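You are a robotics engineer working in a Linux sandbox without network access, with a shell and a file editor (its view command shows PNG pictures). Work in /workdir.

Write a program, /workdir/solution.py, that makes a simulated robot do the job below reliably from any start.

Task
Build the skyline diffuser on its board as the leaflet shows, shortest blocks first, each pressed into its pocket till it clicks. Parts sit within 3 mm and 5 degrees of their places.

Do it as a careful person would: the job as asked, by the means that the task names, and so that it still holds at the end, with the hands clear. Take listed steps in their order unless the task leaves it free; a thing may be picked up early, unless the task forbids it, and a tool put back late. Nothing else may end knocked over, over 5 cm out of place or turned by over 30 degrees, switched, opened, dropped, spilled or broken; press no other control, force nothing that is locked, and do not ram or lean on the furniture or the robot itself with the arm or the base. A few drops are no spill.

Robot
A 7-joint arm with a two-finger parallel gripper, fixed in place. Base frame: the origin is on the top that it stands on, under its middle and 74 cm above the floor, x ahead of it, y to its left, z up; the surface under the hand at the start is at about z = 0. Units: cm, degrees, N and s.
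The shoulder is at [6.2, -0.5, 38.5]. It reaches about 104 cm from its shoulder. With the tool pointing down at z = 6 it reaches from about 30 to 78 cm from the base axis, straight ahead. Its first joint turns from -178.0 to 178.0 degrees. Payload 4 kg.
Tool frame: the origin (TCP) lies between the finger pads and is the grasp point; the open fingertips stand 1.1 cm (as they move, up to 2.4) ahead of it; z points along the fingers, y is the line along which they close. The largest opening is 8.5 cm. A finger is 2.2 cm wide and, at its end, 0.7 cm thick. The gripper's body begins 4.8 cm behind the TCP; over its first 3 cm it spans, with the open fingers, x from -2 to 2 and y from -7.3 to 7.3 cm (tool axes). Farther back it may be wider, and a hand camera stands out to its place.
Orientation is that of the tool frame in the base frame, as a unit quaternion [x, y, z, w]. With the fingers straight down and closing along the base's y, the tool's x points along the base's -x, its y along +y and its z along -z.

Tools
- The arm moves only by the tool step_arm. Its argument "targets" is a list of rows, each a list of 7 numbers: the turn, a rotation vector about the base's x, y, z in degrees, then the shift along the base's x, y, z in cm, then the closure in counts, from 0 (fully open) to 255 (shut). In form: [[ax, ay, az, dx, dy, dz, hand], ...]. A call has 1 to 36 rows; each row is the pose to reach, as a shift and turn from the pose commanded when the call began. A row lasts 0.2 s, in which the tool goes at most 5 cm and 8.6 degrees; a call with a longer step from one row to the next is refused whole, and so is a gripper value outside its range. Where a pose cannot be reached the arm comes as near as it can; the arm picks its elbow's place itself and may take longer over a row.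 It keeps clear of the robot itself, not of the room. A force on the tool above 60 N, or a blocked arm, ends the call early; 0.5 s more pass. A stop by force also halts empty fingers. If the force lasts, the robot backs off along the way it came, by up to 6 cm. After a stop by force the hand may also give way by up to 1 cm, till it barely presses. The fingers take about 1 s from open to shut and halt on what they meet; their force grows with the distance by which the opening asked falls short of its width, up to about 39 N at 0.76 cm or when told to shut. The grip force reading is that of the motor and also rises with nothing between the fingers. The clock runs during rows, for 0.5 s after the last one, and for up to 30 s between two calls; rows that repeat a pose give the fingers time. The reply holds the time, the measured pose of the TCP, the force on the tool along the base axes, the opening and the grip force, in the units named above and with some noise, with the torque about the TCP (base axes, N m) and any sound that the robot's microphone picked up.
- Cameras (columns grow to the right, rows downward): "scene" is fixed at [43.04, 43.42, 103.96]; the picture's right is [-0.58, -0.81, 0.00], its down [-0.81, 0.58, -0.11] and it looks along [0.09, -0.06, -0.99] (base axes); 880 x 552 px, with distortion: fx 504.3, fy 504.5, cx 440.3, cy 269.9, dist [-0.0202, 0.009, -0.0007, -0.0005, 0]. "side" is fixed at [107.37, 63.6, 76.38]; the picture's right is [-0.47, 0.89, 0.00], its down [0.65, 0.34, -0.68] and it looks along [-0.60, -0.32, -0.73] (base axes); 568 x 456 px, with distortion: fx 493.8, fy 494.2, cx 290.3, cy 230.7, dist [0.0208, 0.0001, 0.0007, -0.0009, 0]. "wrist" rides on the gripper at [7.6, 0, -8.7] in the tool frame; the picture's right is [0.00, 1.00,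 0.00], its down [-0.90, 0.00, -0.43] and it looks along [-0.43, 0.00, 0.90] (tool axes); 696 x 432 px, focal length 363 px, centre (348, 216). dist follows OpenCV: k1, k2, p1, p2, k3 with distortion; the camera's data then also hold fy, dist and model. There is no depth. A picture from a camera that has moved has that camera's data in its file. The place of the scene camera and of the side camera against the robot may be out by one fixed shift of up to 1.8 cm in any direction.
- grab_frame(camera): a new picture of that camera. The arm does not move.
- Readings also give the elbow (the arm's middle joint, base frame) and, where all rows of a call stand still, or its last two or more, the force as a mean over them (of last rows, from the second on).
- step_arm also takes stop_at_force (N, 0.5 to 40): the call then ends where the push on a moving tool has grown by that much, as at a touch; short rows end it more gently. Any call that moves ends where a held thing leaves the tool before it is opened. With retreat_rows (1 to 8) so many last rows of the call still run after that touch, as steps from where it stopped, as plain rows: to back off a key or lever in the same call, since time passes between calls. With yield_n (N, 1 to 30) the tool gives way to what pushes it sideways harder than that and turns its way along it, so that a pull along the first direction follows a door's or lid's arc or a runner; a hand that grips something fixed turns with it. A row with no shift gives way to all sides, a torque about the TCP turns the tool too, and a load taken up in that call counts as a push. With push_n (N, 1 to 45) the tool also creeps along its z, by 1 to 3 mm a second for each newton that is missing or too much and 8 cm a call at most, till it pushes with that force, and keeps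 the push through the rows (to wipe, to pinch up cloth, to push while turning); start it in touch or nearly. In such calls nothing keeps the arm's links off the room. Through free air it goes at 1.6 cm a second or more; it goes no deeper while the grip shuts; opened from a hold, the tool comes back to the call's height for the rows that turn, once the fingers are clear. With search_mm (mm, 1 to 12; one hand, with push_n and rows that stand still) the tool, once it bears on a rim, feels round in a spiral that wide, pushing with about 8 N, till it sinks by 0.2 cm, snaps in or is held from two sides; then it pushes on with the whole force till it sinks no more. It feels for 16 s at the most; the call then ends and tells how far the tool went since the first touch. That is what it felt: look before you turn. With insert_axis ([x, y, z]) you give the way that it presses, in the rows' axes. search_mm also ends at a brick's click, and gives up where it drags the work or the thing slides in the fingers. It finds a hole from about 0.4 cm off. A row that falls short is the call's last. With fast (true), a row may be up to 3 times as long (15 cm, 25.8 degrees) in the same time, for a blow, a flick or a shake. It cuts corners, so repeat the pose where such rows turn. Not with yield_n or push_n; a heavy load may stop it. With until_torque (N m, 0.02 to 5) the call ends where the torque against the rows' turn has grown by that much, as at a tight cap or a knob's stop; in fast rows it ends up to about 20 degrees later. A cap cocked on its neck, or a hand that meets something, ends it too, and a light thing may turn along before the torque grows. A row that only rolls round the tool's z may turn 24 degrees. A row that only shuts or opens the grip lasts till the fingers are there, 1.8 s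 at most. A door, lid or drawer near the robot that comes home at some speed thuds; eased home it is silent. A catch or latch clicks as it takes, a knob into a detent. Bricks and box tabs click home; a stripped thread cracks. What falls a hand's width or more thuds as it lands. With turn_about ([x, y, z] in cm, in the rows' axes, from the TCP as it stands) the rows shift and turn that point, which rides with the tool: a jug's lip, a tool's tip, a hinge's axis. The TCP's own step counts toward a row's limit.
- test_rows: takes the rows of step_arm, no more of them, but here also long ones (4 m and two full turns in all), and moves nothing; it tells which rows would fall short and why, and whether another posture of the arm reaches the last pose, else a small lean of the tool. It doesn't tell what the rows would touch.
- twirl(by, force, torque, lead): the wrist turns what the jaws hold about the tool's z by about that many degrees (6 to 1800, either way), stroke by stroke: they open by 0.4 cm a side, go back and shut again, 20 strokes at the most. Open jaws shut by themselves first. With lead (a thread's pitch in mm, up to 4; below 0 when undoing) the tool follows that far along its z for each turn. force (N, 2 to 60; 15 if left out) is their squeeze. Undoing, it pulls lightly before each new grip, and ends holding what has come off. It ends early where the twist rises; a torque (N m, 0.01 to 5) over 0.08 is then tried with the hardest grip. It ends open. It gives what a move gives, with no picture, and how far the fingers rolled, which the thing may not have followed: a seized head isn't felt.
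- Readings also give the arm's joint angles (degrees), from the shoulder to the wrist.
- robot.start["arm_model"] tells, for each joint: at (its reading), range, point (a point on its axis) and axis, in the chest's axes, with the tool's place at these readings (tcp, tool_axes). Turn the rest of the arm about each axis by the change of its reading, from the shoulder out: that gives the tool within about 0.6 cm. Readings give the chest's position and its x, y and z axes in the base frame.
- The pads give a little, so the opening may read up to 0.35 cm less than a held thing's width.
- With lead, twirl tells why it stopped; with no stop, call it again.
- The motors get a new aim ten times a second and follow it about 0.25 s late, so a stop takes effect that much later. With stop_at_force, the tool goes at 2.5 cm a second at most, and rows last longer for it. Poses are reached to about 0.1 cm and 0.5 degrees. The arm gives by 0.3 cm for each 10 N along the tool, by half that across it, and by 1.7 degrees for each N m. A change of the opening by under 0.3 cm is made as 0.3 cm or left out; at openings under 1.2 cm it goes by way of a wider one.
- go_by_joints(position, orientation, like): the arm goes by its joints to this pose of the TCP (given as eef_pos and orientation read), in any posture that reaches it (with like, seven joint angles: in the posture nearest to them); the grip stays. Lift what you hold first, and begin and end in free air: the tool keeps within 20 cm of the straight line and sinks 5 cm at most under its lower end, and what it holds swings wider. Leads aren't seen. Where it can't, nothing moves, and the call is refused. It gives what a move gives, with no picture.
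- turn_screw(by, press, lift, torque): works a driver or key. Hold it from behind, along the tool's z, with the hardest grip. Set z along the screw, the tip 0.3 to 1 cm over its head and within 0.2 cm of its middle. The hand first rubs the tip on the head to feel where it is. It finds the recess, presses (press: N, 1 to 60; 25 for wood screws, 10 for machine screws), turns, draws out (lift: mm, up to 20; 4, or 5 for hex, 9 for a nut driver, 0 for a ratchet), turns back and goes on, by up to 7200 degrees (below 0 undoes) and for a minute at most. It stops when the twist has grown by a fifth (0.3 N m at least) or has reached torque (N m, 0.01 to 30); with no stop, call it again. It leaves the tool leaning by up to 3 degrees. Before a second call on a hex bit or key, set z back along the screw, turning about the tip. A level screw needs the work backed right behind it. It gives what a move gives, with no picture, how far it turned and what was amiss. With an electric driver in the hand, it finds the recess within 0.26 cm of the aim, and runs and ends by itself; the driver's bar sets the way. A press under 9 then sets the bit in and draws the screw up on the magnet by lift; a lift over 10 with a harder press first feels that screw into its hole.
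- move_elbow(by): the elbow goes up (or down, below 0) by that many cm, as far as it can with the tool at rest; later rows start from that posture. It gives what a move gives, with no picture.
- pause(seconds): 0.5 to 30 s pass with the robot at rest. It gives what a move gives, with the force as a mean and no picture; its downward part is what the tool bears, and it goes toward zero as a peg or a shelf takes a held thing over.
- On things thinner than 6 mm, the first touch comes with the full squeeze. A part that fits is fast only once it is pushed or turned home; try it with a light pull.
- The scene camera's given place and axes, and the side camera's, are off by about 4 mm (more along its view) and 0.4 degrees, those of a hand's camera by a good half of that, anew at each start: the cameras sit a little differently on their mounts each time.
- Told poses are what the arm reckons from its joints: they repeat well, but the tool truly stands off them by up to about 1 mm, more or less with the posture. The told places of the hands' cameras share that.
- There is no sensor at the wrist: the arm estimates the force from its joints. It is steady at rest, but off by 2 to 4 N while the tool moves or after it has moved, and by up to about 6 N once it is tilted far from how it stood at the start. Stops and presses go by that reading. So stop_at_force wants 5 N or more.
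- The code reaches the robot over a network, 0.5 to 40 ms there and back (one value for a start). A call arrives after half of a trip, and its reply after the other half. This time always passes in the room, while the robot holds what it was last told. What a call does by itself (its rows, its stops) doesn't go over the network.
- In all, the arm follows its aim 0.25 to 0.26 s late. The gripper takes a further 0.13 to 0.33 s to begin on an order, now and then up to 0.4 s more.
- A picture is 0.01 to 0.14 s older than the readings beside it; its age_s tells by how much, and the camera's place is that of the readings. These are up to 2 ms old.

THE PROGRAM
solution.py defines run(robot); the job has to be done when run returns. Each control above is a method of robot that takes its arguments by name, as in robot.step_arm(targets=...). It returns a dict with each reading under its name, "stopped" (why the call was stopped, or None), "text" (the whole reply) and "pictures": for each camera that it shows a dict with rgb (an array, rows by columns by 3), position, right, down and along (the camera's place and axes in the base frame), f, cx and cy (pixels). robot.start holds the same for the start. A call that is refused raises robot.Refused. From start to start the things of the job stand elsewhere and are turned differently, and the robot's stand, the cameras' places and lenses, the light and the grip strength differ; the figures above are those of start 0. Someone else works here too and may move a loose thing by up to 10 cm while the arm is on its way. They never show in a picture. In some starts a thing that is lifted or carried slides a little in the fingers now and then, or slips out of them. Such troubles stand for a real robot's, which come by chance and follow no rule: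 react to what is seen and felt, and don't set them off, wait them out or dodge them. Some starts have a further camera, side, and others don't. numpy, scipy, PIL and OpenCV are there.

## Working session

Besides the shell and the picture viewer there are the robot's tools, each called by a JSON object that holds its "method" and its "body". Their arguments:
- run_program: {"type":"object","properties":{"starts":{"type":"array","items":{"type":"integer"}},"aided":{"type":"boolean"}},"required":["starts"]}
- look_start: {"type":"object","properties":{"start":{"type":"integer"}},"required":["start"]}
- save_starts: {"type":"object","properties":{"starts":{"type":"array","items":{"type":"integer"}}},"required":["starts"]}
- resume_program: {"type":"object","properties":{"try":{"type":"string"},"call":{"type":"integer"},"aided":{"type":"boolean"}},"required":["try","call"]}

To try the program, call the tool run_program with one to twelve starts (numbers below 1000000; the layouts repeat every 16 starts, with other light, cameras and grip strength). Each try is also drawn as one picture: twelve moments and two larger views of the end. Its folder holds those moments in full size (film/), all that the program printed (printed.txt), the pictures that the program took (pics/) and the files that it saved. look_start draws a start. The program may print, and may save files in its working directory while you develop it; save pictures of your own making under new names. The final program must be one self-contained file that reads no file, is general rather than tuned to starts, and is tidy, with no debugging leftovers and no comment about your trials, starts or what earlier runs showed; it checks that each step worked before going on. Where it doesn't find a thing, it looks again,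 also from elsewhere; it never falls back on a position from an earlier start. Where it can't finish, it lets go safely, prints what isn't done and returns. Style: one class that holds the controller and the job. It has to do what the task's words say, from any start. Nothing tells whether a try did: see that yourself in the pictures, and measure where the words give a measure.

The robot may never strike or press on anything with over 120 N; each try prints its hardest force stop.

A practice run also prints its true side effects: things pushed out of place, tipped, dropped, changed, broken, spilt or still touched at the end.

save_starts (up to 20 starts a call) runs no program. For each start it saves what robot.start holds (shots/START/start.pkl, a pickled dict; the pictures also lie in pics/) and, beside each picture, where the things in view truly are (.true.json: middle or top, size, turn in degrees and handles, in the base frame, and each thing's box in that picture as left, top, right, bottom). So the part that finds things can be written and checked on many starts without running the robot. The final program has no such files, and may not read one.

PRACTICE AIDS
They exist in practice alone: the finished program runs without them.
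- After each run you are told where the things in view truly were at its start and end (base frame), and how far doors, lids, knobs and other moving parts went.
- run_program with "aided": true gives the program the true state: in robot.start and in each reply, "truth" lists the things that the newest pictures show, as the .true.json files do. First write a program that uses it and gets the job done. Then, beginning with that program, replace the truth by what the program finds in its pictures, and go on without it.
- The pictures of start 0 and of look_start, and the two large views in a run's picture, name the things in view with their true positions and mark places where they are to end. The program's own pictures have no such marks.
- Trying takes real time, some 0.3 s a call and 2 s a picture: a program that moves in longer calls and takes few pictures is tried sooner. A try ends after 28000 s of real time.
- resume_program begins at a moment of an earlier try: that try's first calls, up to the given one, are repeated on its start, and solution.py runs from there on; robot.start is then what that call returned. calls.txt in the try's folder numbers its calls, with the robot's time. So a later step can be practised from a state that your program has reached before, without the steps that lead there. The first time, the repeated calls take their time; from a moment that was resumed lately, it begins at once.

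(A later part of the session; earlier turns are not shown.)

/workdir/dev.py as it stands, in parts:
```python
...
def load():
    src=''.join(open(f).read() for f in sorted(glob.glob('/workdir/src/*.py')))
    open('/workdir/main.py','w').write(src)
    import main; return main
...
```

{"method": "run_program", "body": {"starts": [81008,81009,81010,81011,81012,81013,81014,81015,81016,81017,81018,81019]}}

```text
start 81008: the program ran to its end; ended at 1030 s after 634 calls; force stops 0; side effects: none; picture: runs/024_start81008/film.png
truly, at the start (base frame, cm): diffuser board middle [55.2, 21.6, 2.2], turned -174.0 degrees; yellow block middle [50.4, 42.1, 1.8], turned 108.0 degrees; yellow block middle [80.7, 38.2, 1.8], turned 165.0 degrees; yellow block middle [43.3, 40.9, 1.8], turned -149.0 degrees; yellow block middle [71.1, 13.5, 1.8], turned -154.0 degrees; teal block middle [70.4, 32.5, 1.9], turned 73.0 degrees; teal block middle [26.2, 26.9, 1.9], turned 110.0 degrees; teal block middle [41.3, 10.8, 3.0], turned 177.0 degrees; red block middle [60.7, 42.2, 4.3], turned -139.0 degrees; red block middle [78.0, 21.3, 4.3], turned -162.0 degrees; red block middle [39.5, 31.8, 4.3], turned -172.0 degrees; red block middle [73.9, 2.0, 4.3], turned 167.0 degrees; black block middle [32.6, 39.6, 5.5], turned 167.0 degrees; black block middle [77.0, 29.0, 5.5], turned -166.0 degrees; black block middle [37.6, 23.4, 5.5], turned -173.0 degrees; black block middle [33.4, 12.7, 5.5], turned 175.0 degrees
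truly, at the end (base frame, cm): diffuser board middle [55.2, 21.6, 2.2], turned -174.0 degrees; yellow block middle [57.0, 23.0, 5.1], turned 96.0 degrees; yellow block middle [60.6, 27.4, 5.1], turned 6.0 degrees; yellow block middle [57.9, 15.1, 5.1], turned -84.0 degrees; yellow block middle [49.1, 22.2, 5.1], turned -174.0 degrees; teal block middle [61.4, 19.5, 6.3], turned -174.0 degrees; teal block middle [52.7, 26.6, 6.3], turned -84.0 degrees; teal block middle [49.9, 14.3, 6.3], turned -174.0 degrees; red block middle [61.8, 15.5, 7.6], turned -84.0 degrees; red block middle [56.6, 27.0, 7.6], turned -174.0 degrees; red block middle [49.5, 18.2, 7.6], turned 96.0 degrees; red block middle [53.1, 22.6, 7.6], turned -174.0 degrees; black block middle [53.9, 14.7, 8.8], turned -174.0 degrees; black block middle [61.0, 23.4, 8.8], turned -174.0 degrees; black block middle [48.7, 26.2, 8.8], turned -174.0 degrees; black block middle [57.5, 19.1, 8.8], turned 6.0 degrees
The diffuser is built.

start 81009: the program ran to its end; ended at 1405 s after 783 calls; force stops 0; side effects: none; picture: runs/024_start81009/film.png
truly, at the start (base frame, cm): diffuser board middle [44.1, -36.6, 2.2], turned 130.0 degrees; yellow block middle [45.3, -13.2, 1.8], turned 146.0 degrees; yellow block middle [71.2, -41.7, 1.8], turned -75.0 degrees; yellow block middle [27.6, -15.0, 1.8], turned 163.0 degrees; yellow block middle [42.8, -58.8, 1.8], turned 152.0 degrees; teal block middle [56.8, -44.7, 3.0], turned 127.0 degrees; teal block middle [22.5, -18.9, 3.0], turned 142.0 degrees; teal block middle [27.1, -43.7, 3.0], turned 103.0 degrees; red block middle [62.6, -39.7, 4.3], turned 113.0 degrees; red block middle [54.1, -50.7, 4.3], turned 140.0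 degrees; red block middle [35.6, -23.3, 4.3], turned 128.0 degrees; red block middle [53.0, -61.6, 1.9], turned -98.0 degrees; black block middle [32.8, -7.6, 5.5], turned 117.0 degrees; black block middle [62.6, -50.9, 5.5], turned 143.0 degrees; black block middle [30.4, -28.1, 5.5], turned -168.0 degrees; black block middle [19.5, -26.2, 5.5], turned 124.0 degrees
truly, at the end (base frame, cm): diffuser board middle [44.2, -36.5, 2.2], turned 130.0 degrees; yellow block middle [41.4, -31.0, 5.4], turned 130.0 degrees; yellow block middle [46.4, -37.3, 5.1], turned 130.0 degrees; yellow block middle [52.0, -37.8, 5.1], turned -50.0 degrees; yellow block middle [40.2, -42.4, 5.1], turned -140.0 degrees; teal block middle [35.1, -36.2, 6.3], turned 40.0 degrees; teal block middle [45.8, -42.9, 6.3], turned -50.0 degrees; teal block middle [46.9, -31.7, 6.3], turned 40.0 degrees; red block middle [38.6, -33.4, 7.9], turned 129.0 degrees; red block middle [43.3, -34.7, 7.9], turned 40.0 degrees; red block middle [42.7, -45.5, 7.6], turned 130.0 degrees; red block middle [49.4, -34.7, 7.6], turned 129.0 degrees; black block middle [32.8, -7.6, 5.5], turned 117.0 degrees; black block middle [62.6, -50.9, 5.5], turned 143.0 degrees; black block middle [30.4, -28.1, 5.5], turned -168.0 degrees; black block middle [19.5, -26.2, 5.5], turned 124.0 degrees
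Looking again: the hand stopped short of its goal: None.
Looking again: the hand stopped short of its goal: None.
Looking again: the hand stopped short of its goal: stopped in row 3: the held thing left the tool; the commanded pose is now the measured one.
Looking again: the hand stopped short of its goal: None.
Looking again: the hand stopped short of its goal: stopped in row 3: the held thing left the tool; the commanded pose is now the measured one.
Looking again: the hand stopped short of its goal: None.
Looking again: the red block does not sit in its pocket.
Not done: no block has clicked home in row 1, column 3; row 2, column 2; row 2, column 4; row 3, column 1; row 3, column 3; row 4, column 4.

start 81010: the program ran to its end; ended at 1131 s after 627 calls; force stops 0; side effects: none; picture: runs/024_start81010/film.png
truly, at the start (base frame, cm): diffuser board middle [43.2, 37.1, 2.2], turned -132.0 degrees; yellow block middle [16.5, 38.5, 1.8], turned -59.0 degrees; yellow block middle [42.5, 67.5, 1.8], turned 118.0 degrees; yellow block middle [24.9, 17.8, 1.8], turned -115.0 degrees; yellow block middle [60.0, 40.8, 1.8], turned -141.0 degrees; teal block middle [48.2, 54.4, 3.0], turned -172.0 degrees; teal block middle [24.5, 31.7, 3.0], turned -117.0 degrees; teal block middle [37.6, 19.0, 3.0], turned -114.0 degrees; red block middle [35.2, 58.8, 4.3], turned -137.0 degrees; red block middle [55.0, 51.7, 4.3], turned -112.0 degrees; red block middle [23.3, 43.7, 4.3], turned -151.0 degrees; red block middle [65.0, 48.9, 1.9], turned -174.0 degrees; black block middle [14.5, 23.3, 5.5], turned -148.0 degrees; black block middle [52.4, 59.8, 5.5], turned -143.0 degrees; black block middle [31.5, 26.6, 1.9], turned -175.0 degrees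; black block middle [29.1, 12.6, 5.5], turned -147.0 degrees
truly, at the end (base frame, cm): diffuser board middle [43.2, 37.2, 2.2], turned -132.0 degrees; yellow block middle [49.6, 34.0, 5.1], turned 48.0 degrees; yellow block middle [43.7, 39.4, 5.1], turned 138.0 degrees; yellow block middle [43.4, 45.1, 5.1], turned -132.0 degrees; yellow block middle [38.3, 33.5, 5.1], turned -132.0 degrees; teal block middle [49.3, 39.7, 6.3], turned -42.0 degrees; teal block middle [44.2, 28.1, 6.3], turned -42.0 degrees; teal block middle [38.0, 39.2, 6.3], turned 138.0 degrees; red block middle [41.2, 30.8, 7.6], turned -132.0 degrees; red block middle [41.0, 36.5, 7.6], turned 138.0 degrees; red block middle [52.3, 37.0, 7.6], turned -42.0 degrees; red block middle [40.7, 42.1, 7.6], turned -43.0 degrees; black block middle [46.6, 36.7, 8.8], turned -42.0 degrees; black block middle [35.3, 36.2, 8.8], turned -132.0 degrees; black block middle [46.4, 42.4, 8.8], turned -43.0 degrees; black block middle [46.9, 31.1, 8.8], turned -42.0 degrees
The diffuser is built.

start 81011: the program ran to its end; ended at 860 s after 533 calls; force stops 0; side effects: none; picture: runs/024_start81011/film.png
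truly, at the start (base frame, cm): diffuser board middle [62.1, 3.4, 2.2], turned 177.0 degrees; yellow block middle [46.2, 13.4, 1.8], turned 150.0 degrees; yellow block middle [86.2, 8.5, 1.8], turned -42.0 degrees; yellow block middle [40.4, 2.1, 1.8], turned 159.0 degrees; yellow block middle [74.1, -12.5, 1.8], turned -170.0 degrees; teal block middle [77.3, 4.3, 3.0], turned 172.0 degrees; teal block middle [38.4, -4.4, 3.0], turned -166.0 degrees; teal block middle [41.7, -12.9, 3.0], turned 173.0 degrees; red block middle [76.4, 13.5, 4.3], turned 177.0 degrees; red block middle [86.1, -2.9, 4.3], turned 167.0 degrees; red block middle [47.5, -1.2, 4.3], turned -152.0 degrees; red block middle [84.1, -8.9, 4.3], turned -173.0 degrees; black block middle [36.7, 10.0, 5.5], turned -174.0 degrees; black block middle [77.7, -4.0, 5.5], turned -177.0 degrees; black block middle [55.6, -12.2, 5.5], turned 171.0 degrees; black block middle [34.5, -13.3, 5.5], turned -164.0 degrees
truly, at the end (base frame, cm): diffuser board middle [62.1, 3.4, 2.2], turned 177.0 degrees; yellow block middle [63.8, -3.5, 5.1], turned 177.0 degrees; yellow block middle [64.2, 4.5, 5.1], turned 177.0 degrees; yellow block middle [68.3, 8.3, 5.1], turned 87.0 degrees; yellow block middle [56.2, 4.9, 5.1], turned 177.0 degrees; teal block middle [68.0, 0.3, 6.3], turned 178.0 degrees; teal block middle [55.8, -3.1, 6.3], turned -3.0 degrees; teal block middle [60.4, 8.7, 6.3], turned 87.0 degrees; red block middle [60.2, 4.7, 7.6], turned 87.0 degrees; red block middle [67.8, -3.7, 7.6], turned 87.0 degrees; red block middle [56.0, 0.9, 7.6], turned 177.0 degrees; red block middle [64.4, 8.5, 7.6], turned 177.0 degrees; black block middle [64.0, 0.5, 8.8], turned -93.0 degrees; black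 block middle [56.4, 8.9, 8.8], turned 177.0 degrees; black block middle [59.8, -3.3, 8.8], turned -93.0 degrees; black block middle [68.2, 4.3, 8.8], turned 87.0 degrees
The diffuser is built.

start 81012: the program ran to its end; ended at 2115 s after 893 calls; force stops 0; side effects: df block2 on the floor; picture: runs/024_start81012/film.png
truly, at the start (base frame, cm): diffuser board middle [26.3, -46.2, 2.2], turned 137.0 degrees; yellow block middle [21.3, -28.3, 1.8], turned 1.0 degrees; yellow block middle [57.0, -53.8, 1.8], turned 134.0 degrees; yellow block middle [16.0, -23.9, 1.8], turned 130.0 degrees; yellow block middle [30.9, -62.9, 1.8], turned -98.0 degrees; teal block middle [43.9, -40.9, 3.0], turned 136.0 degrees; teal block middle [11.2, -29.7, 3.0], turned 162.0 degrees; teal block middle [9.0, -41.7, 3.0], turned 135.0 degrees; red block middle [52.2, -43.6, 4.3], turned 157.0 degrees; red block middle [43.3, -63.0, 4.3], turned 101.0 degrees; red block middle [32.2, -29.9, 4.3], turned 150.0 degrees; red block middle [37.6, -68.6, 4.3], turned 121.0 degrees; black block middle [24.3, -16.9, 5.5], turned 142.0 degrees; black block middle [48.7, -55.4, 5.5], turned 128.0 degrees; black block middle [17.3, -36.0, 5.5], turned 137.0 degrees; black block middle [6.1, -34.7, 5.5], turned 125.0 degrees
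truly, at the end (base frame, cm): diffuser board middle [26.3, -46.2, 2.2], turned 137.0 degrees; yellow block middle [23.2, -52.6, 5.1], turned 47.0 degrees; yellow block middle [122.1, 22.2, -72.1], turned 95.0 degrees; yellow block middle [31.3, -43.5, 6.0], turned -40.0 degrees; yellow block middle [22.7, -41.3, 5.1], turned -133.0 degrees; teal block middle [43.9, -40.9, 3.0], turned 136.0 degrees; teal block middle [11.2, -29.7, 3.0], turned 162.0 degrees; teal block middle [9.0, -41.7, 3.0], turned 135.0 degrees; red block middle [52.2, -43.6, 4.3], turned 157.0 degrees; red block middle [43.3, -63.0, 4.3], turned 101.0 degrees; red block middle [32.2, -29.9, 4.3], turned 150.0 degrees; red block middle [37.6, -68.6, 4.3], turned 121.0 degrees; black block middle [24.3, -16.9, 5.5], turned 142.0 degrees; black block middle [34.1, -61.6, 5.5], turned 120.0 degrees; black block middle [17.3, -36.0, 5.5], turned 137.0 degrees; black block middle [6.1, -34.7, 5.5], turned 125.0 degrees
Looking again: the yellow block slipped out of the fingers.
Looking again: the hand stopped short of its goal: stopped in row 15: the force on the tool changed by as much as was asked; the commanded pose now lies on the row's line, as far along as the tool got.
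Looking again: the yellow block did not go into its pocket.
A view is out of reach: the yellow block slipped out of the fingers
Looking again: no yellow block is to be seen.
Looking again: no yellow block is to be seen.
Looking again: no yellow block is to be seen.
Looking again: no yellow block is to be seen.
Looking again: no yellow block is to be seen.
Looking again: no yellow block is to be seen.
Looking again: no yellow block is to be seen.
Looking again: no yellow block is to be seen.
Not done: no block has clicked home in row 1, column 1; row 1, column 3; row 1, column 4; row 2, column 1; row 2, column 2; row 2, column 4; row 3, column 1; row 3, column 2; row 3, column 3; row 4, column 1; row 4, column 2; row 4, column 3; row 4, column 4.

start 81013: the program ran to its end; ended at 1050 s after 617 calls; force stops 0; side effects: none; picture: runs/024_start81013/film.png
truly, at the start (base frame, cm): diffuser board middle [29.0, -48.1, 2.2], turned 138.0 degrees; yellow block middle [33.8, -27.6, 1.8], turned -34.0 degrees; yellow block middle [59.2, -50.3, 1.8], turned -43.0 degrees; yellow block middle [23.9, -33.2, 1.8], turned 132.0 degrees; yellow block middle [34.8, -63.5, 1.8], turned -135.0 degrees; teal block middle [44.5, -55.5, 1.9], turned 138.0 degrees; teal block middle [12.1, -23.5, 1.9], turned -147.0 degrees; teal block middle [11.7, -45.3, 3.0], turned 122.0 degrees; red block middle [47.8, -43.4, 4.3], turned 128.0 degrees; red block middle [50.4, -60.9, 4.3], turned 138.0 degrees; red block middle [38.5, -34.1, 4.3], turned 146.0 degrees; red block middle [39.8, -73.7, 4.3], turned 167.0 degrees; black block middle [26.4, -23.4, 5.5], turned 142.0 degrees; black block middle [41.4, -61.0, 5.5], turned 160.0 degrees; black block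 middle [18.5, -37.7, 5.5], turned 140.0 degrees; black block middle [8.1, -36.0, 5.5], turned 102.0 degrees
truly, at the end (base frame, cm): diffuser board middle [28.9, -48.1, 2.2], turned 138.0 degrees; yellow block middle [31.2, -48.5, 5.1], turned -132.0 degrees; yellow block middle [25.3, -43.2, 5.1], turned -42.0 degrees; yellow block middle [25.9, -54.5, 5.1], turned -42.0 degrees; yellow block middle [36.9, -48.2, 5.1], turned -132.0 degrees; teal block middle [19.9, -49.1, 6.3], turned 48.0 degrees; teal block middle [31.5, -54.1, 6.3], turned 48.0 degrees; teal block middle [30.9, -42.8, 6.3], turned 48.0 degrees; red block middle [28.3, -45.8, 7.6], turned 48.0 degrees; red block middle [33.9, -45.5, 7.6], turned 138.0 degrees; red block middle [22.6, -46.1, 7.6], turned 138.0 degrees; red block middle [28.9, -57.1, 7.6], turned -132.0 degrees; black block middle [34.2, -51.2, 8.8], turned 48.0 degrees; black block middle [28.6, -51.5, 8.8], turned -132.0 degrees; black block middle [22.9, -51.8, 8.8], turned -132.0 degrees; black block middle [27.9, -40.2, 8.8], turned 138.0 degrees
The diffuser is built.

start 81014: the program ran to its end; ended at 997 s after 602 calls; force stops 0; side effects: none; picture: runs/024_start81014/film.png
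truly, at the start (base frame, cm): diffuser board middle [55.9, -6.0, 2.2], turned -177.0 degrees; yellow block middle [48.7, 9.2, 1.8], turned -74.0 degrees; yellow block middle [75.3, 7.1, 1.8], turned 171.0 degrees; yellow block middle [29.8, 1.1, 1.8], turned 172.0 degrees; yellow block middle [71.7, -14.9, 1.8], turned -175.0 degrees; teal block middle [73.0, -0.1, 3.0], turned 155.0 degrees; teal block middle [29.4, -10.2, 1.9], turned 126.0 degrees; teal block middle [40.2, -19.3, 3.0], turned 154.0 degrees; red block middle [62.0, 11.8, 4.3], turned 173.0 degrees; red block middle [72.9, -7.9, 4.3], turned -177.0 degrees; red block middle [40.6, 0.2, 4.3], turned -177.0 degrees; red block middle [82.5, -13.3, 4.3], turned -172.0 degrees; black block middle [29.5, 9.2, 5.5], turned 175.0 degrees; black block middle [79.1, -1.8, 5.5], turned 175.0 degrees; black block middle [41.8, -8.4, 5.5], turned 173.0 degrees; black block middle [30.9, -19.2, 5.5], turned 153.0 degrees
truly, at the end (base frame, cm): diffuser board middle [55.9, -6.0, 2.2], turned -177.0 degrees; yellow block middle [49.8, -5.2, 5.1], turned -87.0 degrees; yellow block middle [57.8, -4.7, 5.1], turned -177.0 degrees; yellow block middle [61.6, -0.5, 5.1], turned -87.0 degrees; yellow block middle [58.3, -12.7, 5.1], turned 3.0 degrees; teal block middle [50.3, -13.2, 6.3], turned -177.0 degrees; teal block middle [62.0, -8.5, 6.3], turned 3.0 degrees; teal block middle [53.6, -0.9, 6.3], turned 93.0 degrees; red block middle [53.8, -4.9, 7.6], turned 93.0 degrees; red block middle [50.1, -9.2, 7.6], turned -177.0 degrees; red block middle [62.3, -12.5, 7.6], turned 3.0 degrees; red block middle [57.6, -0.7, 7.6], turned -177.0 degrees; black block middle [61.8, -4.5, 8.8], turned 93.0 degrees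; black block middle [54.3, -12.9, 8.8], turned -86.0 degrees; black block middle [49.6, -1.2, 8.8], turned -177.0 degrees; black block middle [58.1, -8.7, 8.8], turned 3.0 degrees
Looking again: the black block slipped out of the fingers.
The diffuser is built.

start 81015: the program ran to its end; ended at 1284 s after 733 calls; force stops 0; side effects: none; picture: runs/024_start81015/film.png
truly, at the start (base frame, cm): diffuser board middle [32.2, -39.9, 2.2], turned 135.0 degrees; yellow block middle [32.8, -16.1, 1.8], turned 148.0 degrees; yellow block middle [60.0, -46.2, 1.8], turned 161.0 degrees; yellow block middle [24.6, -13.9, 1.8], turned 110.0 degrees; yellow block middle [33.8, -58.9, 1.8], turned 146.0 degrees; teal block middle [44.6, -47.8, 3.0], turned 111.0 degrees; teal block middle [10.5, -23.0, 1.9], turned 37.0 degrees; teal block middle [14.0, -38.1, 1.9], turned -39.0 degrees; red block middle [49.9, -42.8, 1.9], turned -67.0 degrees; red block middle [39.5, -53.2, 4.3], turned 137.0 degrees; red block middle [41.1, -25.3, 4.3], turned 107.0 degrees; red block middle [42.6, -63.1, 4.3], turned 125.0 degrees; black block middle [27.9, -20.7, 5.5], turned 142.0 degrees; black block middle [52.4, -55.8, 5.5], turned 141.0 degrees; black block middle [21.0, -31.9, 1.9], turned 20.0 degrees; black block middle [6.4, -30.4, 5.5], turned 110.0 degrees
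truly, at the end (base frame, cm): diffuser board middle [32.3, -39.9, 2.2], turned 135.0 degrees; yellow block middle [28.9, -46.1, 5.1], turned 135.0 degrees; yellow block middle [28.9, -34.8, 5.1], turned 135.0 degrees; yellow block middle [40.2, -40.5, 5.1], turned -135.0 degrees; yellow block middle [34.5, -40.5, 5.1], turned -45.0 degrees; teal block middle [34.5, -34.8, 6.3], turned -45.0 degrees; teal block middle [34.5, -46.1, 6.3], turned -45.0 degrees; teal block middle [23.2, -40.5, 6.3], turned 135.0 degrees; red block middle [37.3, -37.6, 7.6], turned 135.0 degrees; red block middle [31.7, -48.9, 7.6], turned -45.0 degrees; red block middle [26.0, -37.6, 7.6], turned 135.0 degrees; red block middle [31.7, -37.6, 7.6], turned 45.0 degrees; black block middle [26.0, -43.3, 8.8], turned -135.0 degrees; black block middle [31.7, -32.0, 8.8], turned 135.0 degrees; black block middle [37.3, -43.3, 8.8], turned -45.0 degrees; black block middle [31.7, -43.3, 8.8], turned -135.0 degrees
Looking again: the yellow block or a neighbour is not where it was.
The diffuser is built.

start 81016: the program ran to its end; ended at 2519 s after 1198 calls; force stops 0; side effects: none; picture: runs/024_start81016/film.png
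truly, at the start (base frame, cm): diffuser board middle [63.2, -6.4, 2.2], turned 179.0 degrees; yellow block middle [49.0, 13.2, 1.8], turned -78.0 degrees; yellow block middle [81.4, 7.8, 1.8], turned -146.0 degrees; yellow block middle [34.7, 2.0, 1.8], turned -172.0 degrees; yellow block middle [81.1, -14.4, 1.8], turned 159.0 degrees; teal block middle [78.7, -0.9, 3.0], turned 167.0 degrees; teal block middle [42.3, -6.7, 3.0], turned 179.0 degrees; teal block middle [48.5, -14.4, 3.0], turned 171.0 degrees; red block middle [73.8, 10.2, 4.3], turned 169.0 degrees; red block middle [77.2, -6.9, 4.3], turned -173.0 degrees; red block middle [44.4, -0.7, 4.3], turned -166.0 degrees; red block middle [79.8, -22.7, 4.3], turned -171.0 degrees; black block middle [38.2, 12.0, 5.5], turned -177.0 degrees; black block middle [86.8, 0.2, 5.5], turned 160.0 degrees; black block middle [49.7, -7.8, 5.5], turned 175.0 degrees; black block middle [38.8, -14.4, 5.5], turned -163.0 degrees
truly, at the end (base frame, cm): diffuser board middle [63.2, -6.3, 2.2], turned 178.0 degrees; yellow block middle [57.2, -5.0, 5.2], turned -91.0 degrees; yellow block middle [69.3, -1.3, 5.1], turned 178.0 degrees; yellow block middle [65.0, -13.2, 5.1], turned -92.0 degrees; yellow block middle [65.2, -5.2, 5.1], turned 178.0 degrees; teal block middle [57.0, -13.0, 6.3], turned 88.0 degrees; teal block middle [69.1, -9.3, 6.3], turned -1.0 degrees; teal block middle [61.3, -1.1, 6.3], turned 178.0 degrees; red block middle [61.2, -5.9, 7.9], turned 88.0 degrees; red block middle [65.3, -1.2, 7.6], turned 178.0 degrees; red block middle [69.0, -13.3, 7.7], turned -91.0 degrees; red block middle [57.1, -9.0, 7.7], turned -92.0 degrees; black block middle [57.3, -1.0, 8.9], turned 178.0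 degrees; black block middle [86.8, 0.2, 5.5], turned 160.0 degrees; black block middle [61.0, -13.1, 8.8], turned -92.0 degrees; black block middle [38.8, -14.4, 5.5], turned -163.0 degrees
Looking again: the red block slipped out of the fingers.
Looking again: the red block does not sit in its pocket.
Looking again: the yellow block does not sit in its pocket.
Looking again: the yellow block does not sit in its pocket.
Looking again: the hand stopped short of its goal: stopped in row 5: the force on the tool changed by as much as was asked; the commanded pose now lies on the row's line, as far along as the tool got.
Looking again: the red block does not sit in its pocket.
Looking again: the hand stopped short of its goal: stopped in row 4: the held thing left the tool; the commanded pose is now the measured one.
Looking again: the hand stopped short of its goal: None.
Looking again: the hand stopped short of its goal: stopped in row 3: the held thing left the tool; the commanded pose is now the measured one.
Not done: no block has clicked home in row 1, column 1; row 1, column 3; row 2, column 2; row 2, column 4; row 3, column 1; row 3, column 2; row 3, column 3; row 4, column 4.

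start 81017: the program ran to its end; ended at 994 s after 599 calls; force stops 0; side effects: none; picture: runs/024_start81017/film.png
truly, at the start (base frame, cm): diffuser board middle [59.1, -8.3, 2.2], turned -178.0 degrees; yellow block middle [46.4, 6.7, 1.8], turned 158.0 degrees; yellow block middle [80.9, 4.9, 1.8], turned 174.0 degrees; yellow block middle [33.5, -5.0, 1.8], turned -172.0 degrees; yellow block middle [76.9, -20.3, 1.8], turned 178.0 degrees; teal block middle [75.3, -4.1, 3.0], turned 149.0 degrees; teal block middle [38.3, -12.6, 3.0], turned -166.0 degrees; teal block middle [41.3, -20.2, 3.0], turned -174.0 degrees; red block middle [73.5, 2.1, 4.3], turned 175.0 degrees; red block middle [73.2, -12.1, 4.3], turned -159.0 degrees; red block middle [45.4, -7.1, 4.3], turned -175.0 degrees; red block middle [85.6, -19.6, 4.3], turned 161.0 degrees; black block middle [36.2, 3.5, 5.5], turned -167.0 degrees; black block middle [84.8, -5.8, 5.5], turned 167.0 degrees; black block middle [45.0, -13.8, 5.5], turned -171.0 degrees; black block middle [33.2, -19.1, 5.5], turned -159.0 degrees
truly, at the end (base frame, cm): diffuser board middle [59.1, -8.3, 2.2], turned -178.0 degrees; yellow block middle [61.3, -15.0, 5.1], turned -178.0 degrees; yellow block middle [53.0, -7.4, 5.1], turned -178.0 degrees; yellow block middle [64.8, -2.9, 5.1], turned -178.0 degrees; yellow block middle [61.0, -7.1, 5.1], turned 92.0 degrees; teal block middle [65.2, -10.9, 6.3], turned -178.0 degrees; teal block middle [56.9, -3.2, 6.3], turned 92.0 degrees; teal block middle [53.3, -15.4, 6.3], turned -178.0 degrees; red block middle [53.2, -11.4, 7.6], turned -178.0 degrees; red block middle [65.3, -14.9, 7.6], turned -88.0 degrees; red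 block middle [60.9, -3.1, 7.6], turned 2.0 degrees; red block middle [57.0, -7.2, 7.6], turned 92.0 degrees; black block middle [61.2, -11.1, 8.8], turned -88.0 degrees; black block middle [65.0, -6.9, 8.8], turned 92.0 degrees; black block middle [52.9, -3.4, 8.8], turned -178.0 degrees; black block middle [57.3, -15.2, 8.8], turned 2.0 degrees
Looking again: the yellow block or a neighbour is not where it was.
Looking again: the red block slipped out of the fingers.
Looking again: the red block slipped out of the fingers.
The diffuser is built.

start 81018: the program ran to its end; ended at 827 s after 520 calls; force stops 0; side effects: none; picture: runs/024_start81018/film.png
truly, at the start (base frame, cm): diffuser board middle [54.5, -1.3, 2.2], turned 180.0 degrees; yellow block middle [44.6, 12.8, 1.8], turned -178.0 degrees; yellow block middle [73.4, 3.8, 1.8], turned 157.0 degrees; yellow block middle [31.3, 8.2, 1.8], turned -164.0 degrees; yellow block middle [70.8, -14.2, 1.8], turned 144.0 degrees; teal block middle [72.3, 11.7, 3.0], turned -167.0 degrees; teal block middle [33.2, -4.1, 3.0], turned -161.0 degrees; teal block middle [39.7, -12.4, 3.0], turned 169.0 degrees; red block middle [68.8, 18.4, 4.3], turned -173.0 degrees; red block middle [83.3, -0.9, 4.3], turned 180.0 degrees; red block middle [39.3, 5.1, 4.3], turned -171.0 degrees; red block middle [73.0, -4.1, 4.3], turned -148.0 degrees; black block middle [35.2, 16.8, 5.5], turned 161.0 degrees; black block middle [80.2, 5.6, 5.5], turned -179.0 degrees; black block middle [41.0, -2.0, 5.5], turned -179.0 degrees; black block middle [32.4, -12.6, 5.5], turned 156.0 degrees
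truly, at the end (base frame, cm): diffuser board middle [54.5, -1.3, 2.2], turned 180.0 degrees; yellow block middle [56.4, -8.1, 5.1], turned 180.0 degrees; yellow block middle [56.5, -0.1, 5.1], turned 89.0 degrees; yellow block middle [60.6, 3.9, 5.1], turned 90.0 degrees; yellow block middle [48.5, 0.0, 5.1], turned 180.0 degrees; teal block middle [48.4, -8.0, 6.3], turned -90.0 degrees; teal block middle [60.5, -4.1, 6.3], turned -90.0 degrees; teal block middle [52.6, 4.0, 6.3], turned 90.0 degrees; red block middle [48.5, -4.0, 7.6], turned 180.0 degrees; red block middle [56.6, 3.9, 7.6], turned 180.0 degrees; red block middle [52.5, 0.0, 7.6], turned 180.0 degrees; red block middle [60.4, -8.1, 7.6], turned -91.0 degrees; black block middle [48.6, 4.0, 8.8], turned 89.0 degrees; black block middle [56.5, -4.1, 8.8], turned -91.0 degrees; black block middle [52.4, -8.0, 8.8], turned -90.0 degrees; black block middle [60.5, -0.1, 8.8], turned 89.0 degrees
The diffuser is built.

start 81019: the program ran to its end; ended at 911 s after 548 calls; force stops 0; side effects: none; picture: runs/024_start81019/film.png
truly, at the start (base frame, cm): diffuser board middle [25.0, -46.0, 2.2], turned 127.0 degrees; yellow block middle [29.0, -19.5, 1.8], turned 3.0 degrees; yellow block middle [50.0, -51.0, 1.8], turned 155.0 degrees; yellow block middle [19.4, -21.4, 1.8], turned 134.0 degrees; yellow block middle [31.9, -64.3, 1.8], turned 155.0 degrees; teal block middle [43.5, -37.3, 3.0], turned 139.0 degrees; teal block middle [11.6, -28.3, 3.0], turned 141.0 degrees; teal block middle [6.8, -42.3, 3.0], turned 136.0 degrees; red block middle [51.8, -42.1, 4.3], turned 117.0 degrees; red block middle [38.9, -57.9, 4.3], turned 137.0 degrees; red block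 middle [21.9, -28.5, 4.3], turned 139.0 degrees; red block middle [42.9, -65.0, 4.3], turned 103.0 degrees; black block middle [23.1, -16.4, 5.5], turned 144.0 degrees; black block middle [47.8, -57.6, 5.5], turned 123.0 degrees; black block middle [15.9, -34.4, 5.5], turned 129.0 degrees; black block middle [6.0, -33.2, 5.5], turned 140.0 degrees
truly, at the end (base frame, cm): diffuser board middle [25.0, -46.0, 2.2], turned 127.0 degrees; yellow block middle [32.8, -47.6, 5.1], turned -143.0 degrees; yellow block middle [20.8, -51.6, 5.1], turned -53.0 degrees; yellow block middle [27.2, -46.8, 5.1], turned 37.0 degrees; yellow block middle [22.3, -40.4, 5.1], turned -143.0 degrees; teal block middle [27.9, -41.2, 6.3], turned 37.0 degrees; teal block middle [26.4, -52.4, 6.3], turned -143.0 degrees; teal block middle [16.0, -45.2, 6.3], turned -143.0 degrees; red block middle [24.7, -43.6, 7.6], turned -53.0 degrees; red block middle [19.1, -42.8, 7.6], turned 127.0 degrees; red block middle [23.2, -54.8, 7.6], turned -53.0 degrees; red block middle [30.4, -44.4, 7.6], turned 37.0 degrees; black block middle [24.0, -49.2, 8.8], turned -53.0 degrees; black block middle [18.4, -48.4, 8.8], turned -143.0 degrees; black block middle [25.5, -38.0, 8.8], turned 127.0 degrees; black block middle [29.6, -50.0, 8.8], turned 127.0 degrees
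The diffuser is built.
```

View /workdir/runs/024_start81009/film.png

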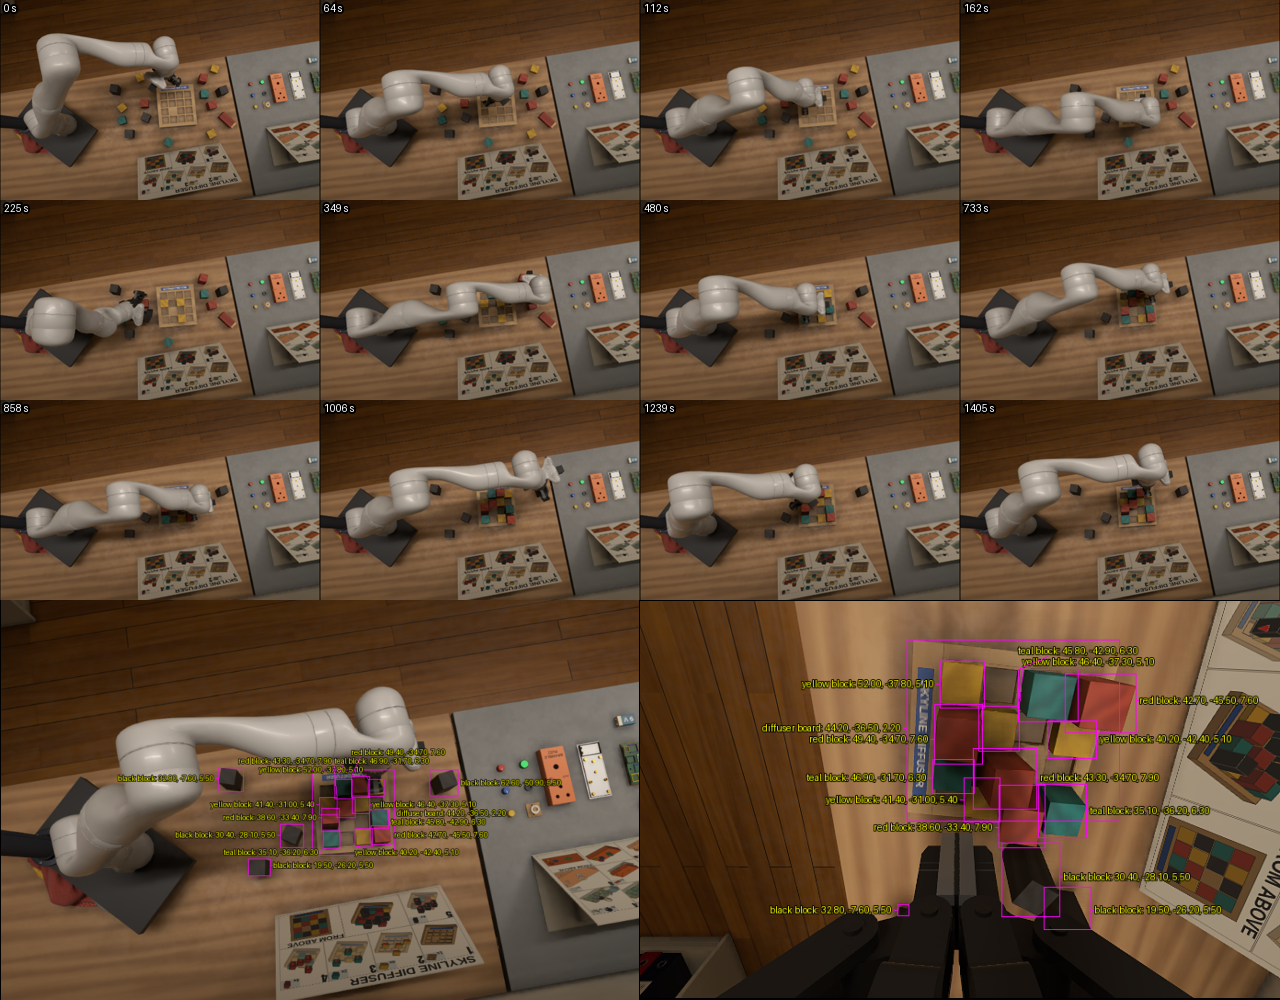

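```bash
cd /workdir && ls runs/024_start81009 && head -5 runs/024_start81009/calls.txt && cat runs/024_start81009/printed.txt | cut -c1-200; ls runs/024_start81009/pics | wc -l; cat runs/024_start81009/pics/$(ls runs/024_start81009/pics | grep json | tail -1); cat calls.py
```

```text
calls.txt
film
film.png
pics
printed.txt
solution.py
1 2.4 s step_arm
2 3.7 s go_by_joints
3 11.4 s go_by_joints
4 12.4 s step_arm
5 12.4 s grab_frame
Looking again: the hand stopped short of its goal: None.
Looking again: the hand stopped short of its goal: None.
Looking again: the hand stopped short of its goal: stopped in row 3: the held thing left the tool; the commanded pose is now the measured one.
Looking again: the hand stopped short of its goal: None.
Looking again: the hand stopped short of its goal: stopped in row 3: the held thing left the tool; the commanded pose is now the measured one.
Looking again: the hand stopped short of its goal: None.
Looking again: the red block does not sit in its pocket.
Not done: no block has clicked home in row 1, column 3; row 2, column 2; row 2, column 4; row 3, column 1; row 3, column 3; row 4, column 4.
248
{"position": [55.09, -40.19, 22.91], "right": [-0.7059, -0.7084, -0.0002], "down": [-0.6387, 0.6364, 0.4326], "along": [-0.3063, 0.3055, -0.9016], "f": 362.8, "cx": 348.0, "cy": 216.0, "age_s": 0.041}from dev import *
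from scipy.spatial.transform import Rotation as R
st,L=runlog(sys.argv[1]); last=st
for i,(n,kw,r) in enumerate(L):
    if any(a<=i+1<=b for a,b in eval(sys.argv[2])):
        if isinstance(r,str): print(i+1,n,'REFUSED',np.round(kw.get('like',0)))
        elif n=='grab_frame': print(i+1,n)
        else:
            t=kw.get('targets'); o={k:v for k,v in kw.items() if k not in('targets','position','orientation','like')}
            print(i+1,n[:4],len(t) if t else '',np.round(t[-1],2)[3:] if t else '',o or '','->',r['eef_pos'],'d',np.subtract(r['eef_pos'],last['eef_pos']),(R.from_quat(r['orientation'])*R.from_quat(last['orientation']).inv()).as_rotvec(degrees=True).round(1),'F',r['contact_force'],r['ft_torque'],r['finger_gap'],(r['stopped'] or '')[:40],r.get('heard',''),np.round(r['joint angles']) if len(sys.argv)>3 else '')
    if n!='grab_frame' and not isinstance(r,str): last=r
```

```bash
cd /workdir && cat > seq.py <<'EOF'
import sys,glob,json
d=glob.glob(f'/workdir/runs/{sys.argv[1]}*')[0]
L=[l.split() for l in open(d+'/calls.txt')]
files=sorted([f for f in glob.glob(d+'/pics/*.json') if not f.split('/')[-1].startswith('000')],key=lambda f:int(f.split('/')[-1].split('_')[0]))
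k=0;line='';t0=0
a,b=map(int,sys.argv[2:4])
for l in L:
    n,t,name=int(l[0]),float(l[1]),l[3]
    if name=='grab_frame':
        j=json.load(open(files[k])); f=files[k].split('/')[-1][:-5]; k+=1
        if a<=n<=b: print(line,f'| call {n} t{t:.0f} {f}',[round(x,1) for x in j['position']])
        line=''
    else: line+=f" {'J' if name[0]=='g' else ''}{t-t0:.1f}"
    t0=t
EOF
python seq.py 024_start81009 280 520
```

```text
 1.1 0.9 0.9 3.4 2.6 1.3 1.1 1.5 1.1 1.9 0.9 1.6 2.5 1.3 0.9 2.1 J4.7 0.9 | call 298 t510 339_wrist [41.8, -18.7, 23.2]
 2.0 | call 300 t512 341_wrist [41.7, -18.8, 20.7]
 1.0 0.9 2.5 0.9 1.7 1.1 1.8 J2.6 0.9 | call 310 t525 351_wrist [48.8, -40.8, 29.0]
 2.0 | call 312 t527 353_wrist [48.6, -40.7, 26.4]
 1.0 0.9 0.9 3.6 2.5 1.3 1.0 1.9 1.1 1.9 1.1 2.2 2.5 1.3 0.9 2.0 J4.9 0.9 | call 331 t559 373_wrist [59.1, -54.8, 24.2]
 1.8 | call 333 t561 375_wrist [58.9, -54.9, 21.8]
 1.0 0.9 2.5 0.9 0.9 1.7 1.1 1.7 J6.5 0.9 | call 344 t579 387_wrist [39.0, -38.5, 31.3]
 1.5 | call 346 t580 389_wrist [39.0, -38.4, 30.0]
 1.0 4.6 2.5 1.3 1.1 1.5 1.1 2.3 1.1 1.9 2.5 1.3 0.9 3.3 J11.0 0.9 | call 363 t619 407_wrist [55.0, -49.7, 20.1]
 4.3 | call 365 t623 409_wrist [54.9, -49.7, 11.3]
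 1.0 0.9 2.8 0.9 1.7 1.1 3.8 J4.5 J4.3 0.9 | call 376 t645 421_wrist [26.6, -43.1, 31.8]
 6.7 1.5 1.5 1.3 1.2 1.4 J2.7 J4.4 0.9 | call 386 t667 432_wrist [37.4, -49.3, 26.3]
 3.2 | call 388 t670 434_wrist [37.5, -49.3, 20.7]
 2.6 1.7 1.1 1.7 J2.9 0.9 | call 395 t681 441_wrist [54.5, -40.7, 30.5]
 1.7 | call 397 t682 443_wrist [54.4, -40.6, 28.9]
 1.0 1.0 0.9 4.3 2.5 1.3 1.0 0.9 0.9 1.3 2.5 1.3 1.1 0.9 0.9 1.7 1.7 1.1 2.0 0.9 1.7 2.5 1.3 0.9 2.5 J1.0 0.9 | call 425 t722 472_wrist [57.4, -43.2, 23.1]
 2.4 1.9 1.8 2.5 1.3 0.9 2.4 1.1 J1.3 0.9 | call 436 t739 484_wrist [52.3, -37.2, 23.8]
 2.4 1.5 1.5 2.5 1.3 0.9 2.6 0.9 J1.0 0.9 | call 447 t755 495_wrist [49.4, -39.7, 23.0]
 2.6 1.3 1.3 2.6 J2.0 0.9 | call 454 t765 502_wrist [41.6, -25.4, 44.7]
 J2.8 0.9 | call 457 t769 505_wrist [58.9, -50.4, 46.2]
 J2.7 0.9 | call 460 t773 509_wrist [45.3, -34.5, 46.2]
 6.5 J2.4 0.9 | call 464 t782 513_wrist [45.9, -48.1, 21.7]
 2.5 1.9 1.7 2.5 1.4 0.9 2.3 1.1 J1.3 0.9 | call 475 t799 524_wrist [57.4, -43.3, 24.6]
 2.5 2.5 1.6 2.5 1.3 1.0 2.3 1.1 J1.5 0.9 | call 486 t816 536_wrist [52.3, -37.2, 23.8]
 2.7 1.5 1.5 2.6 1.3 0.9 2.6 0.9 J1.5 0.9 | call 497 t833 547_wrist [40.6, -42.0, 23.8]
 2.6 1.5 1.7 2.5 1.3 0.9 2.4 0.9 J1.9 1.0 | call 508 t849 558_wrist [51.3, -48.5, 23.8]
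 2.4 1.5 1.8 2.5 1.3 1.0 2.8 1.0 J1.7 1.6 | call 519 t867 570_wrist [45.7, -48.1, 23.2]
```

```bash
cd /workdir && cat > pv.py <<'EOF'
import sys,glob,cv2,numpy as np
d=glob.glob(f'/workdir/runs/{sys.argv[1]}*')[0]
ims=[]
for n in sys.argv[2:]:
    im=cv2.imread(f'{d}/pics/{int(n):03d}_wrist.png'); im=np.clip((im/255.)**0.7*280,0,255).astype(np.uint8)
    cv2.putText(im,n,(5,20),0,0.7,(0,255,255),2); ims.append(im)
if len(ims)%2: ims.append(0*ims[0])
cv2.imwrite('/workdir/v/p.png',np.vstack([np.hstack(ims[i:i+2]) for i in range(0,len(ims),2)]))
EOF
python pv.py 024_start81009 441 443 472 495 509 570
```

```text
(no output)
```

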